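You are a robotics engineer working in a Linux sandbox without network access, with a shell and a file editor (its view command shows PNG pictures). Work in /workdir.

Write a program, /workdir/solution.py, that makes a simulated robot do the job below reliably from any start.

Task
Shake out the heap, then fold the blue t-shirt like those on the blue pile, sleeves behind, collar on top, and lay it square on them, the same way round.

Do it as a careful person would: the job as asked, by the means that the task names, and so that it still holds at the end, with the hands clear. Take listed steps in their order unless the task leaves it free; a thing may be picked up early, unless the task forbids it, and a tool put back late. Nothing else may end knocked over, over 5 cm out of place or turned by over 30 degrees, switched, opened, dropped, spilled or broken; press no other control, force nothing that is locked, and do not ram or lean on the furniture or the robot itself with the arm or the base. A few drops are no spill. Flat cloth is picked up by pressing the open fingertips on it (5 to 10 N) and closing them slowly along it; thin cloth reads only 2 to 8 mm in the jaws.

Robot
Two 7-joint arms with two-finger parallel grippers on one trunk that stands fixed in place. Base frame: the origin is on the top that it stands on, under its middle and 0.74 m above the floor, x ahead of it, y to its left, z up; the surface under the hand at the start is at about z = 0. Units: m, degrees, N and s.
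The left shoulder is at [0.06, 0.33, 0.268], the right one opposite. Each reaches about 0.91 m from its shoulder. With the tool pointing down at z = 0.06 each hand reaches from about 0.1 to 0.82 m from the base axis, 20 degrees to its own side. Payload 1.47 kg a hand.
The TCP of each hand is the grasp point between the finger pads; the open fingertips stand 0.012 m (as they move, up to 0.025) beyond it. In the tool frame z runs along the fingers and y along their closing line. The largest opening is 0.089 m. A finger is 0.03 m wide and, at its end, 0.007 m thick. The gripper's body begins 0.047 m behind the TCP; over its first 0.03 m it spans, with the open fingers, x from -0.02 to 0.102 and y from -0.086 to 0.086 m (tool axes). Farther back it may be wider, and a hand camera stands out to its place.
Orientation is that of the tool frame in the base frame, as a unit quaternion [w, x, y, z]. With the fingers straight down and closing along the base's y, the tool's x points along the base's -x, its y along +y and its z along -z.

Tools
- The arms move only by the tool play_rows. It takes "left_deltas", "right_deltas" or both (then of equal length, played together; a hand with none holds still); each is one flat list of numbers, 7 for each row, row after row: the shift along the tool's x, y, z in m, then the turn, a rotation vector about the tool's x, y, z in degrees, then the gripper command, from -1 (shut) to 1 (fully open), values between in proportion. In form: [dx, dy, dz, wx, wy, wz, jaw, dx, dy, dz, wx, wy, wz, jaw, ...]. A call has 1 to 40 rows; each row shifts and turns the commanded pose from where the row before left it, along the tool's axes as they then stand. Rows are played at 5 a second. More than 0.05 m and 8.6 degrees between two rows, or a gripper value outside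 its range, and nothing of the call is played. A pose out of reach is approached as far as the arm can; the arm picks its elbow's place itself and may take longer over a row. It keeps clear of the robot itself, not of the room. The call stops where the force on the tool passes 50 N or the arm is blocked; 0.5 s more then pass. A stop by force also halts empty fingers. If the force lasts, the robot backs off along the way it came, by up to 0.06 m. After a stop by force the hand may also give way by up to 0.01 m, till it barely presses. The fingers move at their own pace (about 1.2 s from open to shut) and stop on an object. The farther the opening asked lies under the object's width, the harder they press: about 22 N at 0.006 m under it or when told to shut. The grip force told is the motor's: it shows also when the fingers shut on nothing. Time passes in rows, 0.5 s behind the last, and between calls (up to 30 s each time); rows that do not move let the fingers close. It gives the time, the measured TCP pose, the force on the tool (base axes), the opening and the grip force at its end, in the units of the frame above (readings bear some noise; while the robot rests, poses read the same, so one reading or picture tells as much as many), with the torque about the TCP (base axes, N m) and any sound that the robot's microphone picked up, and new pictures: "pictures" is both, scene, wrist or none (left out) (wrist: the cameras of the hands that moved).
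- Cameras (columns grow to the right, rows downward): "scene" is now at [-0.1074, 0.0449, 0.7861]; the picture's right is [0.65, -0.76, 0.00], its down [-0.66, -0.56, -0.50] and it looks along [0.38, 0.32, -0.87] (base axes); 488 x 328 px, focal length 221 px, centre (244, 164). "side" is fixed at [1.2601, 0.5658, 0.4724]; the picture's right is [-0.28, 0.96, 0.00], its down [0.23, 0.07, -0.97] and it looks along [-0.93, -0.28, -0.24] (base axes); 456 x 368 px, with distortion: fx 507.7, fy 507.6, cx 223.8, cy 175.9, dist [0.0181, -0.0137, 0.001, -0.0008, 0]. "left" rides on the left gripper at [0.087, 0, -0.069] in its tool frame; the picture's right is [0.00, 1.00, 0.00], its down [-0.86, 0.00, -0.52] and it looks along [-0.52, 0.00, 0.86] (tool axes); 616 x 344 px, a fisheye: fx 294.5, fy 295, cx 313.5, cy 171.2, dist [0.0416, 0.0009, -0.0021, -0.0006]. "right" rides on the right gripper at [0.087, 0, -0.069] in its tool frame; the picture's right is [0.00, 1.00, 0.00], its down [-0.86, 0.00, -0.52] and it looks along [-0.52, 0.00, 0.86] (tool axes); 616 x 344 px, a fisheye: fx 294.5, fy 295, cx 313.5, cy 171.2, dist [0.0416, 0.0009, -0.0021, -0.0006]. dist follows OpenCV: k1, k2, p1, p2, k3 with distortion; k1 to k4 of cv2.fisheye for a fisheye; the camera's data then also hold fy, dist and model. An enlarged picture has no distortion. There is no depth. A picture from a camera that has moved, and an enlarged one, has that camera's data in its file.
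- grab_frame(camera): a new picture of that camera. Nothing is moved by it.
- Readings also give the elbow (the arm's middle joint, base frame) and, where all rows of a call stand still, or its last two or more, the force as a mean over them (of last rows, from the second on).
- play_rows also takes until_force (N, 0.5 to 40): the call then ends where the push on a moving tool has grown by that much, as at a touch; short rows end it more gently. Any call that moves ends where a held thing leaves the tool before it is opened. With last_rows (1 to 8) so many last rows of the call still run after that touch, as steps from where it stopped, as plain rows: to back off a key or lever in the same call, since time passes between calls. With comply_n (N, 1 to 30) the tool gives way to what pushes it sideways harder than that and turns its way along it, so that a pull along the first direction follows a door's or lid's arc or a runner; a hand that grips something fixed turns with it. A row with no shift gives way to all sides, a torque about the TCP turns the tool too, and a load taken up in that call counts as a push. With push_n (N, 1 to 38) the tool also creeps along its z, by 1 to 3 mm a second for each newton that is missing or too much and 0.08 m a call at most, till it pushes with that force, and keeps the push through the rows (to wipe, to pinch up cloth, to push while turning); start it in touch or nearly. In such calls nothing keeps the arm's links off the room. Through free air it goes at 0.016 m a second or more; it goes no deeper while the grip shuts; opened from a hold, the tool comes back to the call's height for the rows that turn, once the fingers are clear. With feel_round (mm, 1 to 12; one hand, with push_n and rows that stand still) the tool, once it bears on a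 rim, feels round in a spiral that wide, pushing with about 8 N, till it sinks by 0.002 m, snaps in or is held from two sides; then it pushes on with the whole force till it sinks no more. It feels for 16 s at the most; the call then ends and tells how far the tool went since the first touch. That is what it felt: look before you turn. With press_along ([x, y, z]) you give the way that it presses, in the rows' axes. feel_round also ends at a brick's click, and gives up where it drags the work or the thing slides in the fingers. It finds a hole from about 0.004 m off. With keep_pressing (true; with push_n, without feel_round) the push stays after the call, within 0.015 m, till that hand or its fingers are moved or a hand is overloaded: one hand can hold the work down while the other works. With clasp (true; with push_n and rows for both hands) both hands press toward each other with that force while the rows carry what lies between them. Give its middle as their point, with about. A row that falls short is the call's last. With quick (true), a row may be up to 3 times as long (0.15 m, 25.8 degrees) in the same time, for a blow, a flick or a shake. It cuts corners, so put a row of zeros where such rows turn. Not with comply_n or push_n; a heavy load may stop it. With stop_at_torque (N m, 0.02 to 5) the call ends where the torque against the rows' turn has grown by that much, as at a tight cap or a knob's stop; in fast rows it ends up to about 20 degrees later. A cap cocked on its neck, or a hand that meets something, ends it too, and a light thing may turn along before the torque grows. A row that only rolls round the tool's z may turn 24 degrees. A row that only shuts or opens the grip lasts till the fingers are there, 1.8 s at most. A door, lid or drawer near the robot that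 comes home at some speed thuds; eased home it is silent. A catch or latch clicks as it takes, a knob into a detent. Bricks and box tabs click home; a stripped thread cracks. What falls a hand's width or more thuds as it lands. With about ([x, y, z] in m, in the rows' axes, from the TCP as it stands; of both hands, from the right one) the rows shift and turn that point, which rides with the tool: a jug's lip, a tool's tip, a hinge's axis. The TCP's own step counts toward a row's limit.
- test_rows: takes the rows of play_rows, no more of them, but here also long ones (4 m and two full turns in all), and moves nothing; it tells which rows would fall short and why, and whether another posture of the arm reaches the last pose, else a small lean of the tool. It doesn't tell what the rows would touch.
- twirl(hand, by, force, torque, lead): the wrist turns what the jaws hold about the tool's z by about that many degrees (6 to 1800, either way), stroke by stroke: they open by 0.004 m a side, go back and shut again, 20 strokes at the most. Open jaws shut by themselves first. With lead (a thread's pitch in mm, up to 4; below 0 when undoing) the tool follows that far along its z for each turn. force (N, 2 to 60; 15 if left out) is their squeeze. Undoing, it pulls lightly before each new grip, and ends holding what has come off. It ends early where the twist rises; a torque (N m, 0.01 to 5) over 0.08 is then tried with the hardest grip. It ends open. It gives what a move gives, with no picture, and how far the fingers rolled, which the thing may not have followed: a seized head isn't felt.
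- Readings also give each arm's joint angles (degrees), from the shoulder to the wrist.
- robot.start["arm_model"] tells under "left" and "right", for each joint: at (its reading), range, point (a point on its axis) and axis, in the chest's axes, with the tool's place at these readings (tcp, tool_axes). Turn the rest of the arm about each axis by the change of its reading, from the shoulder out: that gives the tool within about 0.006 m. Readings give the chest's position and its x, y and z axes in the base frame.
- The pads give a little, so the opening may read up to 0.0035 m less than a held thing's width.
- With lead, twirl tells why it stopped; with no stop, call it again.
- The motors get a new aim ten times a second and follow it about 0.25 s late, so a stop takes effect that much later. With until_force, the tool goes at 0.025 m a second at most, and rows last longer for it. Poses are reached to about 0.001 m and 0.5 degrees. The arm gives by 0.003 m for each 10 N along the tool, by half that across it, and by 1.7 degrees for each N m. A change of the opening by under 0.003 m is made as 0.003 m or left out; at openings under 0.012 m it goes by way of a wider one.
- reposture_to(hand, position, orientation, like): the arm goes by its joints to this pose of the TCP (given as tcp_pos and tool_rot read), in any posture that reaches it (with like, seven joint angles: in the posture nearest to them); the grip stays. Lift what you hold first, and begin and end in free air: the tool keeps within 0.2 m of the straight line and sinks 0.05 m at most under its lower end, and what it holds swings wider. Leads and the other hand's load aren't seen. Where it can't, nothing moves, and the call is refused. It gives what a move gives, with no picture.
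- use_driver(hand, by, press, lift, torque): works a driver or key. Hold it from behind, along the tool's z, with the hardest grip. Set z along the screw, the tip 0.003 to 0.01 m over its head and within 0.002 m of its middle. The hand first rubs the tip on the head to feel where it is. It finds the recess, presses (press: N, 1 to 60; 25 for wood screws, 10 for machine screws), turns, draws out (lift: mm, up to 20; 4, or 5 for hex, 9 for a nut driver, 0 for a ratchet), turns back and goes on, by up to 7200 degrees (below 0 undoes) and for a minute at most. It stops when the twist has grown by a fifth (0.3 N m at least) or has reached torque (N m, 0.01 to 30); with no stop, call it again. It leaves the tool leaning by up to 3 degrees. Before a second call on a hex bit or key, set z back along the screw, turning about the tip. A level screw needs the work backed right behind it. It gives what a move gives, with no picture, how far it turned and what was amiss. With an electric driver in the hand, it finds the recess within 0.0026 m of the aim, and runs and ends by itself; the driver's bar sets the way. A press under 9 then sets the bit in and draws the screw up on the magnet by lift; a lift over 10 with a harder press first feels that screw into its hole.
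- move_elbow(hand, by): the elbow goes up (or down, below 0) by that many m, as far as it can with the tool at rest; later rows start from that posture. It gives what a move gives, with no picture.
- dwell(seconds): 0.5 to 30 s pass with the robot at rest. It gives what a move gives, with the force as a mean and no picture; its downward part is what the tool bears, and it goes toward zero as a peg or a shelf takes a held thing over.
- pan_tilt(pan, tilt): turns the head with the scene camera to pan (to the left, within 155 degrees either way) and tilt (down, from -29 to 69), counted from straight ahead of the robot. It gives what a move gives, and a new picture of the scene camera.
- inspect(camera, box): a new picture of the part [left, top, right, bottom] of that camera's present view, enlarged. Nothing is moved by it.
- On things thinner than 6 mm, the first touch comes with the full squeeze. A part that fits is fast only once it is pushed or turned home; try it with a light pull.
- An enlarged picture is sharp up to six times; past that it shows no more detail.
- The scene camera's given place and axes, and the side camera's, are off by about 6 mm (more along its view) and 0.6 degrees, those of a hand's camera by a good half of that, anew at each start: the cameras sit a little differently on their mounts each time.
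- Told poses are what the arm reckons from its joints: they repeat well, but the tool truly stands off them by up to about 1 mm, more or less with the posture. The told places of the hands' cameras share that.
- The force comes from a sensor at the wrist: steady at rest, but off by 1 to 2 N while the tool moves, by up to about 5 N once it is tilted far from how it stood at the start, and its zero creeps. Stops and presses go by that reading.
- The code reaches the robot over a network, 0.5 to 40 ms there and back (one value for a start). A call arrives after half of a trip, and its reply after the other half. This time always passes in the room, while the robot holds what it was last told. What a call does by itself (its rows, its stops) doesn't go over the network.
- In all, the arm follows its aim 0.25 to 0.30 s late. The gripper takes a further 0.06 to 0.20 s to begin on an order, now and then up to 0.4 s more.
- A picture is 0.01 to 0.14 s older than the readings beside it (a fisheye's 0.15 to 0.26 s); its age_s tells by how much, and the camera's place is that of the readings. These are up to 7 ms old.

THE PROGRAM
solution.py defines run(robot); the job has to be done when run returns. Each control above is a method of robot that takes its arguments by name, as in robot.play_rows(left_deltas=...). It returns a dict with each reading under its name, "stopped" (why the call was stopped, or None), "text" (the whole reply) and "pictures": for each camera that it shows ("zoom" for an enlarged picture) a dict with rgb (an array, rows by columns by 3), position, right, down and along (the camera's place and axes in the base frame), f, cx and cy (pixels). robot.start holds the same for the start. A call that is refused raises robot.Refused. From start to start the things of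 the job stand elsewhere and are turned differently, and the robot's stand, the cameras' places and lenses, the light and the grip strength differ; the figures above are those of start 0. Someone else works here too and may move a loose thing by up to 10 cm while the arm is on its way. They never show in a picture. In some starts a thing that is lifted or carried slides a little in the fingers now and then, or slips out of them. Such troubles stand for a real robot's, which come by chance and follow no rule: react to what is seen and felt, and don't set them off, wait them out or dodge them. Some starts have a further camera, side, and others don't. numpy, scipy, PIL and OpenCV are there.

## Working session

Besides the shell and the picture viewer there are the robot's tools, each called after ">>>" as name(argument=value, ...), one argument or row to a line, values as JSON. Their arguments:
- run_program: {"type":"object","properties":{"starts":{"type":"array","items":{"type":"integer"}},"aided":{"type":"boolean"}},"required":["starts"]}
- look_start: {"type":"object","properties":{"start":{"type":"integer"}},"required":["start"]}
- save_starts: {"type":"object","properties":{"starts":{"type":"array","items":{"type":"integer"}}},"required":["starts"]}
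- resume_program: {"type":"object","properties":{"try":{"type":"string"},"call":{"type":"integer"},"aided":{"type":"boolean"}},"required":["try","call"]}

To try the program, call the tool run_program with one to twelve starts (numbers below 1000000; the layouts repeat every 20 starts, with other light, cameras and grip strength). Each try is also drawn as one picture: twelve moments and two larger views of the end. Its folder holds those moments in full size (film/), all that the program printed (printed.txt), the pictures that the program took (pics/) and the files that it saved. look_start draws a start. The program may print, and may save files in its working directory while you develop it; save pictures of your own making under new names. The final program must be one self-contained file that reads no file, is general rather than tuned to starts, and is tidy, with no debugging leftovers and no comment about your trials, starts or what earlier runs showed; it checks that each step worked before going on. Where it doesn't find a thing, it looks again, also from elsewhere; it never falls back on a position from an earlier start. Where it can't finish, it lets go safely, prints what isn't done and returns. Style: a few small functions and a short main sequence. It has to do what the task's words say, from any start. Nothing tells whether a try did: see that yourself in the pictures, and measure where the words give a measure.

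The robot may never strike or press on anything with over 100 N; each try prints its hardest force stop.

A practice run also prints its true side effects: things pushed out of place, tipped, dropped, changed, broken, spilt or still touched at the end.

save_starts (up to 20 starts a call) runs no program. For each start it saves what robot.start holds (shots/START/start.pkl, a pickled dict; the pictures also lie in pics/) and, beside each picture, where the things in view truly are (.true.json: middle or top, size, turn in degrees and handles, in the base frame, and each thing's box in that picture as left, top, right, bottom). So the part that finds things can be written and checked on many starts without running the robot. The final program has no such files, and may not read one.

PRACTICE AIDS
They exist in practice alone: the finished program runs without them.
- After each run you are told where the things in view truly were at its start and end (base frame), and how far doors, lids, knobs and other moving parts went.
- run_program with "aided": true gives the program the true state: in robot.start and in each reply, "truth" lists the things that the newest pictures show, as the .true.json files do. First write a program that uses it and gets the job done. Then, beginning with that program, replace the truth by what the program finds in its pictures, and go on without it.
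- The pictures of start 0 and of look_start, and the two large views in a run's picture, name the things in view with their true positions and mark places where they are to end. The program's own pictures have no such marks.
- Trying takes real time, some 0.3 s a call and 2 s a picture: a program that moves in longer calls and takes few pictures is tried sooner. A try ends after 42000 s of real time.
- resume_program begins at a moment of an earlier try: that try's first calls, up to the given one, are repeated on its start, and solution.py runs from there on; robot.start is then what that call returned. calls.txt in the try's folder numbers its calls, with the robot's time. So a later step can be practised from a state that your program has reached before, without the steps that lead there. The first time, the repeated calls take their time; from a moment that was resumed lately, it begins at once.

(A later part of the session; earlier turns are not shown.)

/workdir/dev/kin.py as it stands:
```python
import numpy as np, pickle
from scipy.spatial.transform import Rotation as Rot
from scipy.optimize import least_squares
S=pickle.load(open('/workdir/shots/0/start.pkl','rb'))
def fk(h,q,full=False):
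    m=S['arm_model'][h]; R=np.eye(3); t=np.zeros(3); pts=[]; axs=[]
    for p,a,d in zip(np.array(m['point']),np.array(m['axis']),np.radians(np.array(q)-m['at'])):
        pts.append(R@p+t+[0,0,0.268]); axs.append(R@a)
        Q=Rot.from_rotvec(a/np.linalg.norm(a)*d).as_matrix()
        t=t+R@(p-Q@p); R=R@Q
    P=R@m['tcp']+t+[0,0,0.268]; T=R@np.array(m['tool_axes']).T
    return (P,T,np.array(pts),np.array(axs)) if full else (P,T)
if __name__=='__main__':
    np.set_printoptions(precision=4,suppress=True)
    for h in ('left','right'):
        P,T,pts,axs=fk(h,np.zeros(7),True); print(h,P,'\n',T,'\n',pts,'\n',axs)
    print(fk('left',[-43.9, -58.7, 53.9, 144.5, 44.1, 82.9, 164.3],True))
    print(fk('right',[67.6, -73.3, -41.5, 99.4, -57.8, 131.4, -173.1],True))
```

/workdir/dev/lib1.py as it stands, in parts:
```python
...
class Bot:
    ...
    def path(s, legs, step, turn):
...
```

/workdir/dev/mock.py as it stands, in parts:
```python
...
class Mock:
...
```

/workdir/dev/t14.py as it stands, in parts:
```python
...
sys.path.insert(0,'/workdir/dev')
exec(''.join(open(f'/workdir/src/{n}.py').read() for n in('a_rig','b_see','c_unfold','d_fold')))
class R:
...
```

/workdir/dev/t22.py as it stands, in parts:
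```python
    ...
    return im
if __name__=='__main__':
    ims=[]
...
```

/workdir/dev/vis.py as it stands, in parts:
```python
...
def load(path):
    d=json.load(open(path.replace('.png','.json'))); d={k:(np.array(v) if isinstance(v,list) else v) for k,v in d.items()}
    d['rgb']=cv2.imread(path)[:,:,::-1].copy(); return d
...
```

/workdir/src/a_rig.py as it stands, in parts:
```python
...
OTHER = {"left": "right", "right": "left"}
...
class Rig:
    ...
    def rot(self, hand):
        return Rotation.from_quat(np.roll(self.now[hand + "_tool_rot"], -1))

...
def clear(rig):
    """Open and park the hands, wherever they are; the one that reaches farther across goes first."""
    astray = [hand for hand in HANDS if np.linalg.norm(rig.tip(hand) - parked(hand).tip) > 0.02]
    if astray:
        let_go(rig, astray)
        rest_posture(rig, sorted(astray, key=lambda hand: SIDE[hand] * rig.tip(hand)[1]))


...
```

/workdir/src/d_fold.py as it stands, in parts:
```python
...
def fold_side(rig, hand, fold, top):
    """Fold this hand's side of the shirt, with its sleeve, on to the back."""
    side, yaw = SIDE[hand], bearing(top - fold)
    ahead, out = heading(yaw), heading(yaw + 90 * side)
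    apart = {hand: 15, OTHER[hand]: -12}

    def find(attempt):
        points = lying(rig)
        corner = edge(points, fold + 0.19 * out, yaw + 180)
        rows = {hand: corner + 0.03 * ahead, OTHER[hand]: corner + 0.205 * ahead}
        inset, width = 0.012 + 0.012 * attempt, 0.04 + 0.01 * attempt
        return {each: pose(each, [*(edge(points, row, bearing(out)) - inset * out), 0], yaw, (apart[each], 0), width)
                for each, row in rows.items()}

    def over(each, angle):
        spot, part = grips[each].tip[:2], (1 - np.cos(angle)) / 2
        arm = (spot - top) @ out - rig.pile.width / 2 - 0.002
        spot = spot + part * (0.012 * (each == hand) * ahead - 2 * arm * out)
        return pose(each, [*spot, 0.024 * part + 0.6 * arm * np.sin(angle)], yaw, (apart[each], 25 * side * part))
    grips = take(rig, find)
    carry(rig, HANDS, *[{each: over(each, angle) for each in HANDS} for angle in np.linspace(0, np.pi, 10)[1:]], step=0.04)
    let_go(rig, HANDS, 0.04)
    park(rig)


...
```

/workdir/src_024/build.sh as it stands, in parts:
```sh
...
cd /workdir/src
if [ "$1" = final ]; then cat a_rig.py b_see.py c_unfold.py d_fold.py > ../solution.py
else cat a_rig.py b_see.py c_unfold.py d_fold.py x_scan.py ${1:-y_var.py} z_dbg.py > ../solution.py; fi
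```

```bash
cd /workdir && sed -n 1,30p runs/025_start203/log.txt | cut -c1-230 | grep -v "^far_edge\|^get_ready\|PILE"; echo; grep -n "" runs/025_start203/calls.txt | sed -n 9,20p | cut -c1-250; echo; awk '/^halve/,0' runs/025_start210/log.txt | cut -c1-200 | head -40; python dev/orth.py 4 480 runs/025_start203/s00[45]*.pkl $(ls runs/025_start210/s*.pkl | tail -6)
```

```text
  reposture left 4.300
  reposture right 6.700
  snap 1 calibrate t=10.0 neck [0.249, 0.184, 0.005] top 0.144
  snap 2 get_ready t=12.0 neck [0.249, 0.184, 0.005] top 0.144
  snap 3 view_stack t=13.9 neck [0.249, 0.184, 0.005] top 0.144
  snap 4 search t=14.9 neck [0.249, 0.184, 0.005] top 0.144
  short pinch right 0.009 [0.271,0.154,0.0] [33, 33, 36, 114, -29, 41, 44]
  force 0.008 9.900
  force 0.010 13.200
pinch t=20.6 w=0.0887,0.0345 ->False
  slow let_go 1 rows 2.600
  short let_go right 0.013 [0.267,0.16,0.133] [27, 21, 43, 110, -17, 55, 36]
  snap 5 search t=26.7 neck [0.252, 0.194, 0.004] top 0.116
  short pinch right 0.012 [0.336,0.077,0.0] [25, 26, 31, 123, -23, 36, 3]
  force 0.012 27.200
  force 0.014 30.600
  slow pinch 1 rows 2.500
pinch t=32.9 w=0.0887,0.0075 ->True
take_any t=32.9 w=0.0887,0.0075 ->right holding=(right)
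  short carry right 0.024 [0.39,0.1,0.835] [6, -3, 47, 57, -8, 53, 9]
  snap 6 dangle t=40.1 neck [0.452, 0.146, 0.604] top 0.855
dangle t=40.1 w=0.0887,0.006 ->0.420 hand=right other=left
dangle t=40.1 w=0.0887,0.006 ->0.420 hand=right
  snap 7 find t=44.6 neck [0.423, -0.184, 0.014] top 0.134
  force 0.002 5.600
  force 0.004 10.500

9:9 13.9 s grab_frame
10:10 14.9 s play_rows
11:11 14.9 s inspect
12:12 18.8 s play_rows
13:13 20.6 s play_rows
14:14 23.2 s play_rows
15:15 24.4 s play_rows
16:16 26.7 s play_rows
17:17 26.7 s inspect
18:18 30.4 s play_rows
19:19 32.9 s play_rows
20:20 36.7 s play_rows

halve t=155.4 w=0.0448,0.0456 ->None depth=0.672 more=0.081 fold=[0.212,-0.0] span=0.418 yaw=1.146
  snap 17 fold_sides t=155.4 neck [0.581, 0.005, 0.002] top 0.027
ends_of t=155.4 w=0.0448,0.0456 ->([0.226,0.008],[0.594,0.006]) inside=[0.266,-0.006] fold=[0.226,0.008]
  snap 18 find t=155.4 neck [0.581, 0.005, 0.002] top 0.027
  force 0.008 6.200 0.004 6.900
  force 0.003 2.100 0.005 10.100
pinch t=160.9 w=0.0,0.0029 ->False
  slow let_go 1 rows 2.900
  snap 19 find t=167.5 neck [0.581, 0.002, 0.002] top 0.026
  force 0.008 3.200 0.005 5.200
  force 0.007 0.800 0.006 7.800
pinch t=173.3 w=0.0,0.0064 ->False
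  slow let_go 1 rows 2.900
  snap 20 find t=180.6 neck [0.579, 0.001, 0.002] top 0.027
  force 0.006 3.300 0.005 4.200
  force 0.004 0.900 0.006 8.700
  slow pinch 1 rows 3.100
pinch t=187.4 w=0.0,0.0067 ->False
  slow let_go 1 rows 3.100
fold_sides t=195.8 w=0.06,0.0595 ->None fold=[0.226,0.008] top=[0.594,0.006] hand=right
  snap 21 search t=195.8 neck [0.576, -0.003, 0.002] top 0.029
  force 0.001 5.400
  force 0.004 9.700
pinch t=200.6 w=0.06,0.0051 ->True
take_any t=200.6 w=0.06,0.0051 ->right holding=(right)
dangle t=200.6 w=0.06,0.0051 ->None hand=right
ABORT _ 200.600
wall 4827.853
```

View /workdir/v/m.png

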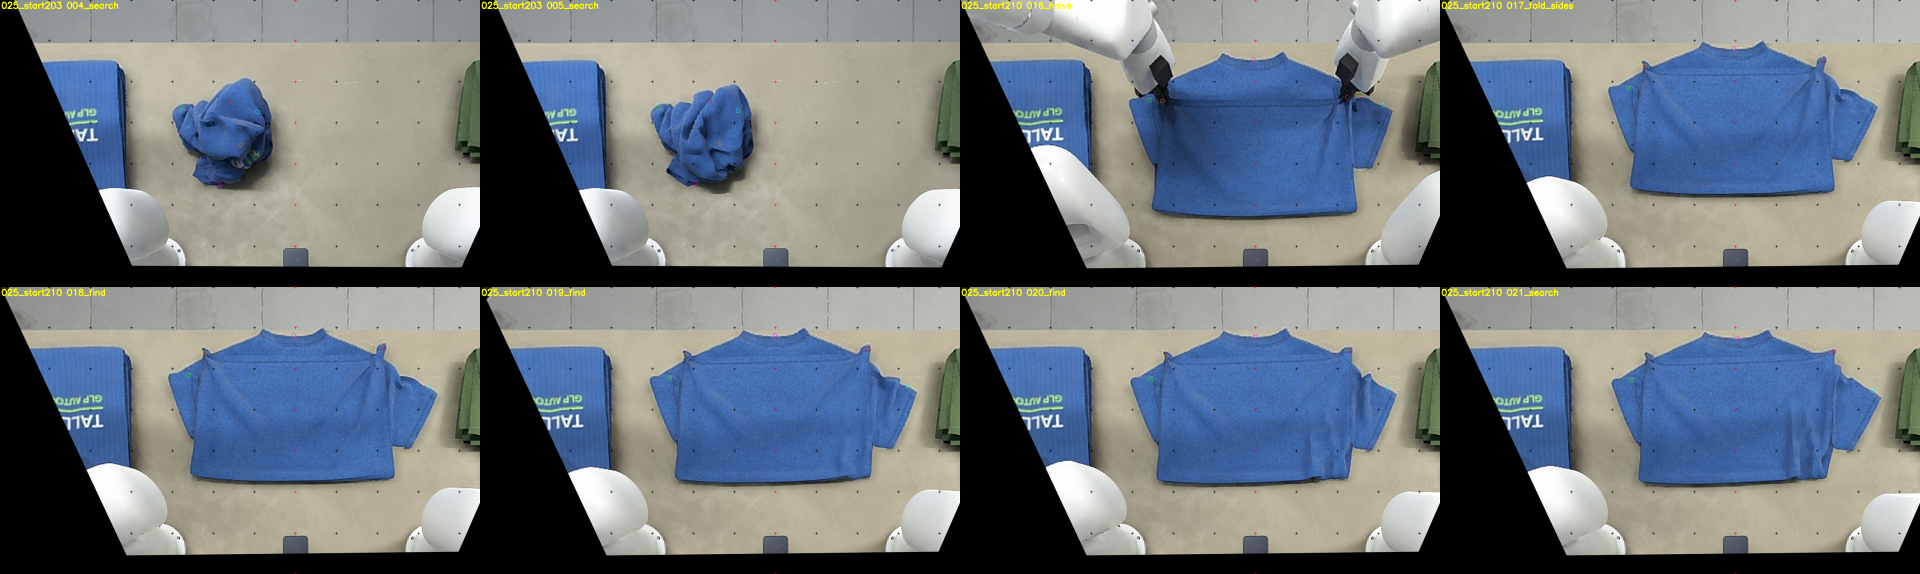

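```bash
cd /workdir && cat dev/mock.py; ls dev; cat dev/arm.py 2>/dev/null | head -80
```

```text
"""kinematic dry run: python dev/mock.py prog.py [start.pkl-like last state]"""
import sys,pickle,numpy as np,os
sys.path.insert(0,'/workdir/dev')
from scipy.spatial.transform import Rotation as Rot
from scipy.optimize import least_squares
import kin
LO=np.array([-360,-117,-360,-11,-360,-97,-360.]);HI=np.array([360,120,360,225,360,180,360.])
def segd(a,b,c,d):
    t=np.linspace(0,1,8)[:,None]; P=a+(b-a)*t; Q=c+(d-c)*t
    return np.linalg.norm(P[:,None]-Q[None],axis=2).min()
class Refused(Exception): pass
class Mock:
    Refused=Refused
    def __init__(s,last,pics):
        s.q={h:np.array(last[h+'_joint angles'],float) for h in('left','right')}; s.t=last['time']; s.pics=pics; s.n=0
        s.p={h:np.array(last[h+'_tcp_pos']) for h in s.q}; s.R={h:Rot.from_quat(np.roll(last[h+'_tool_rot'],-1)) for h in s.q}
        s.w={h:last[h+'_grip_width'] for h in s.q}; s.start=s.out(); s.start['pictures']=last.get('pictures',{})
    def out(s,**k):
        o=dict(time=round(s.t,1),stopped=None,text='',pictures={})
        for h in s.q:
            o.update({h+'_tcp_pos':s.p[h].round(4).tolist(),h+'_tool_rot':np.roll(s.R[h].as_quat(),1).tolist(),h+'_grip_width':s.w[h],h+'_grasp_force':20.,h+'_force':[0,0,0],h+'_torque':[0,0,0],h+'_joint angles':s.q[h].tolist()})
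        o.update(k); return o
    def ik(s,h,p,R,q0):
        def f(q):
            P,T=kin.fk(h,q); return np.r_[(P-p)*100,(Rot.from_matrix(T)*R.inv()).as_rotvec()*30,(q-q0)*0.0005,q[2]*0.002]
        r=least_squares(f,q0,method='lm',max_nfev=300); return r.x,np.linalg.norm(r.fun[:6])/100
    def play_rows(s,left_deltas=None,right_deltas=None,quick=False,pictures=None,**kw):
        D={h:np.reshape(d,(-1,7)) for h,d in(('left',left_deltas),('right',right_deltas)) if d is not None}; n=len(next(iter(D.values()))); s.n+=1; W={}
        def warn(k,v,big=True):
            if k not in W or (v>W[k][0] if big else v<W[k][0]): W[k]=(round(float(v),3),i)
        for i in range(n):
            for h,d in D.items():
                r=d[i]; k=3 if quick else 1
                if np.linalg.norm(r[:3])>0.05*k+1e-9 or np.linalg.norm(r[3:6])>8.6*k+1e-9 and (np.linalg.norm(r[3:5])>1e-6 or abs(r[5])>24): raise Refused(f'row {r}')
                s.p[h]=s.p[h]+s.R[h].apply(r[:3]); s.R[h]=s.R[h]*Rot.from_rotvec(r[3:6],degrees=True); s.w[h]=max(0.005,(r[6]+1)*0.0445)
                q,e=s.ik(h,s.p[h],s.R[h],s.q[h]); dq=abs(q-s.q[h]).max(); s.q[h]=q
                if e>0.003: warn(h+' short',e)
                if dq>42: warn(h+' dq',dq)
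                ex=kin.fk(h,q,True)[2][3][0]
                if ex<-0.125: warn(h+' elbow x',ex,False)
                if q[3]>177: warn(h+' J4',q[3])
                if abs(q[6])>175: warn(h+' J7',abs(q[6]))
            A={}
            for h in s.q:
                P,T,pts,_=kin.fk(h,s.q[h],True); A[h]=[(pts[0]*[1,1,0],pts[0],.063),(pts[0],pts[3],.055),(pts[3],pts[5],.05),(pts[5],pts[6],.045),(pts[6],P-T[:,2]*.08,.045),(P-T[:,2]*.06-T[:,1]*.065,P-T[:,2]*.06+T[:,1]*.065,.022),(P-T[:,2]*.07,P-T[:,2]*.07+T[:,0]*.09,.022),(P-T[:,2]*.05,P+T[:,2]*.01,.016)]
            d=min(segd(a,b,c,e)-r-t for a,b,r in A['left'] for c,e,t in A['right'])
            if d<0.04: warn('gap',d,False)
        s.t+=n*0.2+0.5
        if W: print(f'call {s.n} t={s.t:.1f} rows {n}',W,{h:s.p[h].round(2).tolist() for h in D})
        return s.out()
    def reposture_to(s,hand,position,orientation,like=None):
        s.p[hand]=np.array(position); s.R[hand]=Rot.from_quat(np.roll(orientation,-1)); s.q[hand],_=s.ik(hand,s.p[hand],s.R[hand],np.array(like)); s.t+=4; return s.out()
    def pic(s): return s.out(pictures={'scene':s.pics(s)})
    def grab_frame(s,camera): return s.pic()
    def inspect(s,camera,box): return s.pic()
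    def pan_tilt(s,pan,tilt): return s.pic()
    def dwell(s,seconds): s.t+=seconds; return s.out()
def synth(polys,base):
    import cv2,vis
    pic=dict(base); im=np.zeros_like(base['rgb']); im[:]=(170,165,140)
    for P in polys:
        P=np.array(P,float); P=np.c_[P,np.zeros(len(P))] if P.shape[1]==2 else P
        cv2.fillPoly(im,[np.round((vis.project(pic,P)-.5)*16).astype(np.int32)],(60,100,180),shift=4)
    pic['rgb']=im; return pic
e1.py
e10.py
e11.py
e2.py
e3.py
e4.py
e6.py
e7.py
e8.py
e9.py
ed.py
fold.py
half.py
hmap.py
kin.py
lib0.py
lib1.py
mock.py
mont.py
orth.py
orth2.py
packet.py
sheet.py
story.py
summ.py
t10.py
t11.py
t12.py
t13.py
t14.py
t15.py
t16.py
t17.py
t18.py
t19.py
t20.py
t21.py
t22.py
t23.py
t24.py
t25.py
t26.py
t27.py
t28.py
t29.py
t30.py
t31.py
t32.py
t33.py
t34.py
t7.py
t8.py
t9.py
unf.py
vis.py
walls.py
```

```bash
cd /workdir && cat > dev/t35.py <<'E'
import sys,pickle,numpy as np,re
sys.path.insert(0,'/workdir/dev'); import mock
src=''.join(open(f'/workdir/src/{n}.py').read() for n in('a_rig','b_see','c_unfold','d_fold'))
S=pickle.load(open('/workdir/runs/025_start210/s017_fold_sides.pkl','rb'))
def trial(name,subs,sleeve,x0):
    s=src
    for a,b in subs: assert a in s,a; s=s.replace(a,b)
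    G={}; exec(s,G); print('==',name,sleeve,x0)
    m=mock.Mock(S['last'],None); rig=G['Rig'](m); rig.pile=G['Stack'](None,None,0,0.35,0.28,None,None)
    X,Y=np.mgrid[x0:x0+0.36:0.002,-0.36:0.36:0.002]; ok=(abs(Y)<0.245)|((abs(Y)<sleeve)&(abs(X-x0-0.22)<0.08)); P=np.c_[X[ok],Y[ok]]
    G['lying']=lambda rig,h=0:P; p0=G['pinch']
    def pinch(rig,g):
        print('   tilt of closing line',{h:round(float(np.degrees(np.arcsin(v.rot.as_matrix()[2,1]))),1) for h,v in g.items()}); r=p0(rig,g); print('   q',{h:np.round(m.q[h]).astype(int).tolist() for h in g}); return r
    G['pinch']=pinch
    for hand in('right','left'): G['fold_side'](rig,hand,np.array([x0,0]),np.array([x0+0.36,0]))
SW=[('apart = {hand: 15, OTHER[hand]: -12}','apart = {OTHER[hand]: NEAR, hand: FAR}'),('rows = {hand: corner + 0.03 * ahead, OTHER[hand]: corner + 0.205 * ahead}','rows = {OTHER[hand]: corner + 0.03 * ahead, hand: corner + 0.205 * ahead}')]
if __name__=='__main__':
  trial('old',[],0.33,0.215)
  for near,far in (15,-12),(8,-18):
    for sl in 0.26,0.33: trial(f'swap {near} {far}',[(a,b.replace('NEAR',str(near)).replace('FAR',str(far))) for a,b in SW],sl,0.215)
E
python dev/t35.py | cut -c1-200
```

```text
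== old 0.33 0.215
   tilt of closing line {'right': 9.2, 'left': 12.2}
call 1 t=158.9 rows 15 {'gap': (0.024, 8)} {'left': [0.42, -0.31, 0.03], 'right': [0.25, -0.23, 0.03]}
   q {'right': [32, -18, 0, 174, -12, 32, 42], 'left': [58, 66, 0, 50, 13, 57, 50]}
   tilt of closing line {'left': -9.2, 'right': -12.2}
call 7 t=170.5 rows 15 {'gap': (0.024, 8)} {'left': [0.25, 0.23, 0.03], 'right': [0.42, 0.31, 0.03]}
   q {'left': [32, -18, 0, 174, -12, 32, 42], 'right': [58, 65, 0, 52, 13, 57, 50]}
== swap 15 -12 0.26 0.215
   tilt of closing line {'left': 0.0, 'right': 0.0}
   q {'left': [76, 36, 0, 102, -23, 40, 94], 'right': [12, 12, 0, 138, 4, 41, 9]}
call 3 t=161.7 rows 9 {'left dq': (44.148, 7), 'left J7': (197.378, 8)} {'left': [0.24, -0.04, 0.05], 'right': [0.44, -0.03, 0.05]}
call 4 t=162.4 rows 1 {'left J7': (199.759, 0)} {'left': [0.24, -0.04, 0.05], 'right': [0.44, -0.03, 0.05]}
call 5 t=163.7 rows 4 {'left J7': (185.733, 0), 'left dq': (68.663, 2)} {'left': [0.23, -0.03, 0.16], 'right': [0.44, -0.01, 0.16]}
   tilt of closing line {'right': 0.0, 'left': 0.0}
   q {'right': [76, 36, 0, 102, -23, 40, 94], 'left': [12, 12, 0, 138, 4, 41, 9]}
call 9 t=171.9 rows 9 {'right dq': (44.213, 7), 'right J7': (197.561, 8)} {'left': [0.44, 0.03, 0.05], 'right': [0.24, 0.04, 0.05]}
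call 10 t=172.6 rows 1 {'right J7': (199.966, 0)} {'left': [0.44, 0.03, 0.05], 'right': [0.24, 0.04, 0.05]}
call 11 t=173.9 rows 4 {'right J7': (185.973, 0), 'right dq': (68.82, 2)} {'left': [0.44, 0.01, 0.16], 'right': [0.23, 0.03, 0.16]}
== swap 15 -12 0.33 0.215
   tilt of closing line {'left': 0.0, 'right': 0.0}
   q {'left': [76, 36, 0, 102, -23, 40, 94], 'right': [2, 11, 0, 140, 1, 41, 1]}
call 3 t=163.1 rows 16 {'left J7': (197.428, 15), 'gap': (0.034, 15)} {'left': [0.24, -0.04, 0.05], 'right': [0.44, 0.04, 0.05]}
call 4 t=163.8 rows 1 {'left J7': (199.77, 0), 'gap': (0.033, 0)} {'left': [0.24, -0.04, 0.05], 'right': [0.44, 0.04, 0.05]}
call 5 t=164.9 rows 3 {'left J7': (260.533, 2), 'left dq': (98.003, 2)} {'left': [0.23, -0.03, 0.16], 'right': [0.44, 0.06, 0.16]}
call 6 t=166.8 rows 7 {'left dq': (46.123, 0), 'left J7': (214.41, 0)} {'left': [0.41, 0.46, 0.33], 'right': [0.41, -0.46, 0.33]}
   tilt of closing line {'right': 0.0, 'left': 0.0}
call 7 t=170.1 rows 14 {'left J7': (181.659, 8)} {'left': [0.43, 0.32, 0.03], 'right': [0.24, 0.23, 0.03]}
call 8 t=170.8 rows 1 {'left J7': (181.515, 0)} {'left': [0.43, 0.32, 0.03], 'right': [0.24, 0.23, 0.03]}
   q {'right': [76, 36, 0, 102, -23, 40, 94], 'left': [2, 37, 0, 105, -180, -51, 182]}
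call 9 t=174.5 rows 16 {'left J7': (243.743, 15), 'left short': (0.047, 15), 'left dq': (53.463, 12), 'gap': (0.012, 15), 'right J7': (197.611, 15)} {'left': [0.44, -0.04, 0.05], 'right': [0.24, 0.04,
call 10 t=175.2 rows 1 {'left short': (0.047, 0), 'left J7': (243.744, 0), 'right J7': (199.975, 0), 'gap': (0.012, 0)} {'left': [0.44, -0.04, 0.05], 'right': [0.24, 0.04, 0.05]}
call 11 t=176.3 rows 3 {'left short': (0.067, 2), 'left J7': (244.064, 2), 'right J7': (260.416, 2), 'gap': (0.017, 2), 'right dq': (97.663, 2)} {'left': [0.44, -0.06, 0.16], 'right': [0.23, 0.03, 0.1
call 12 t=178.2 rows 7 {'left short': (0.021, 0), 'left J7': (233.627, 0), 'right dq': (46.083, 0), 'right J7': (214.333, 0), 'left dq': (80.507, 1)} {'left': [0.41, 0.46, 0.33], 'right': [0.41, -0.46
== swap 8 -18 0.26 0.215
   tilt of closing line {'left': 0.0, 'right': 0.0}
call 1 t=158.7 rows 14 {'gap': (0.04, 7)} {'left': [0.24, -0.23, 0.03], 'right': [0.43, -0.25, 0.03]}
   q {'left': [74, 37, 0, 101, -12, 41, 83], 'right': [11, 16, 0, 132, 5, 50, 8]}
call 3 t=161.7 rows 9 {'left dq': (53.346, 7)} {'left': [0.24, -0.04, 0.05], 'right': [0.44, -0.03, 0.05]}
   tilt of closing line {'right': 0.0, 'left': 0.0}
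call 7 t=168.9 rows 14 {'gap': (0.04, 7)} {'left': [0.43, 0.25, 0.03], 'right': [0.24, 0.23, 0.03]}
   q {'right': [74, 37, 0, 101, -12, 41, 83], 'left': [11, 16, 0, 132, 5, 50, 8]}
call 9 t=171.9 rows 9 {'right dq': (53.371, 7)} {'left': [0.44, 0.03, 0.05], 'right': [0.24, 0.04, 0.05]}
call 11 t=173.7 rows 3 {'right dq': (49.065, 2)} {'left': [0.45, 0.01, 0.16], 'right': [0.24, 0.02, 0.16]}
== swap 8 -18 0.33 0.215
   tilt of closing line {'left': 0.0, 'right': 0.0}
   q {'left': [74, 37, 0, 101, -12, 41, 83], 'right': [2, 15, 0, 133, 1, 49, 1]}
   tilt of closing line {'right': 0.0, 'left': 0.0}
   q {'right': [74, 37, 0, 101, -12, 41, 83], 'left': [2, 15, 0, 133, 1, 49, 1]}
call 11 t=176.5 rows 3 {'right dq': (49.065, 2)} {'left': [0.45, -0.06, 0.16], 'right': [0.24, 0.02, 0.16]}
```

```bash
cd /workdir && cat > /tmp/t.py <<'E'
import sys; sys.path.insert(0,'/workdir/dev')
import t35,mock,numpy as np,io,contextlib,re
ik=mock.Mock.ik; L=[]
def ik2(s,h,p,R,q0):
    q,e=ik(s,h,p,R,q0); L.append((h,*q)); return q,e
mock.Mock.ik=ik2
for near,far,turn in (8,-16,15),(5,-18,15),(8,-16,8),(5,-18,20):
  for sl,x0 in (0.25,0.195),(0.34,0.215),(0.34,0.24):
    L.clear(); b=io.StringIO()
    with contextlib.redirect_stdout(b): t35.trial('',[(a,c.replace('NEAR',str(near)).replace('FAR',str(far))) for a,c in t35.SW]+[('25 * side * part','(25 if each == hand else %d) * side * part'%turn)],sl,x0)
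    Q=np.array([l[1:] for l in L]); t=b.getvalue()
    print(near,far,turn,sl,x0,'minJ6 %.0f maxJ4 %.0f'%(Q[:,5].min(),Q[:,3].max()),'gap',min([float(x) for x in re.findall(r"'gap': \(([-\d.]+)",t)] or [9]),'dq',max([float(x) for x in re.findall(r"dq': \(([-\d.]+)",t)] or [0]),'short' in t, re.findall(r"line (.*)",t)[0])
E
python /tmp/t.py
```

```text
8 -16 15 0.25 0.195 minJ6 3 maxJ4 158 gap 0.034 dq 0 False {'left': 0.0, 'right': 0.0}
8 -16 15 0.34 0.215 minJ6 4 maxJ4 156 gap 9 dq 0 False {'left': 0.0, 'right': 0.0}
8 -16 15 0.34 0.24 minJ6 4 maxJ4 154 gap 0.039 dq 0 False {'left': 0.0, 'right': 0.0}
5 -18 15 0.25 0.195 minJ6 5 maxJ4 156 gap 0.031 dq 0 False {'left': 0.0, 'right': 0.0}
5 -18 15 0.34 0.215 minJ6 6 maxJ4 155 gap 0.037 dq 0 False {'left': 0.0, 'right': 0.0}
5 -18 15 0.34 0.24 minJ6 8 maxJ4 152 gap 0.035 dq 0 False {'left': 0.0, 'right': 0.0}
8 -16 8 0.25 0.195 minJ6 15 maxJ4 151 gap 0.034 dq 0 False {'left': 0.0, 'right': 0.0}
8 -16 8 0.34 0.215 minJ6 15 maxJ4 149 gap 0.039 dq 0 False {'left': 0.0, 'right': 0.0}
8 -16 8 0.34 0.24 minJ6 15 maxJ4 147 gap 0.034 dq 0 False {'left': 0.0, 'right': 0.0}
5 -18 20 0.25 0.195 minJ6 0 maxJ4 160 gap 0.031 dq 0 False {'left': 0.0, 'right': 0.0}
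5 -18 20 0.34 0.215 minJ6 2 maxJ4 158 gap 0.04 dq 0 False {'left': 0.0, 'right': 0.0}
5 -18 20 0.34 0.24 minJ6 4 maxJ4 155 gap 0.039 dq 0 False {'left': 0.0, 'right': 0.0}
```

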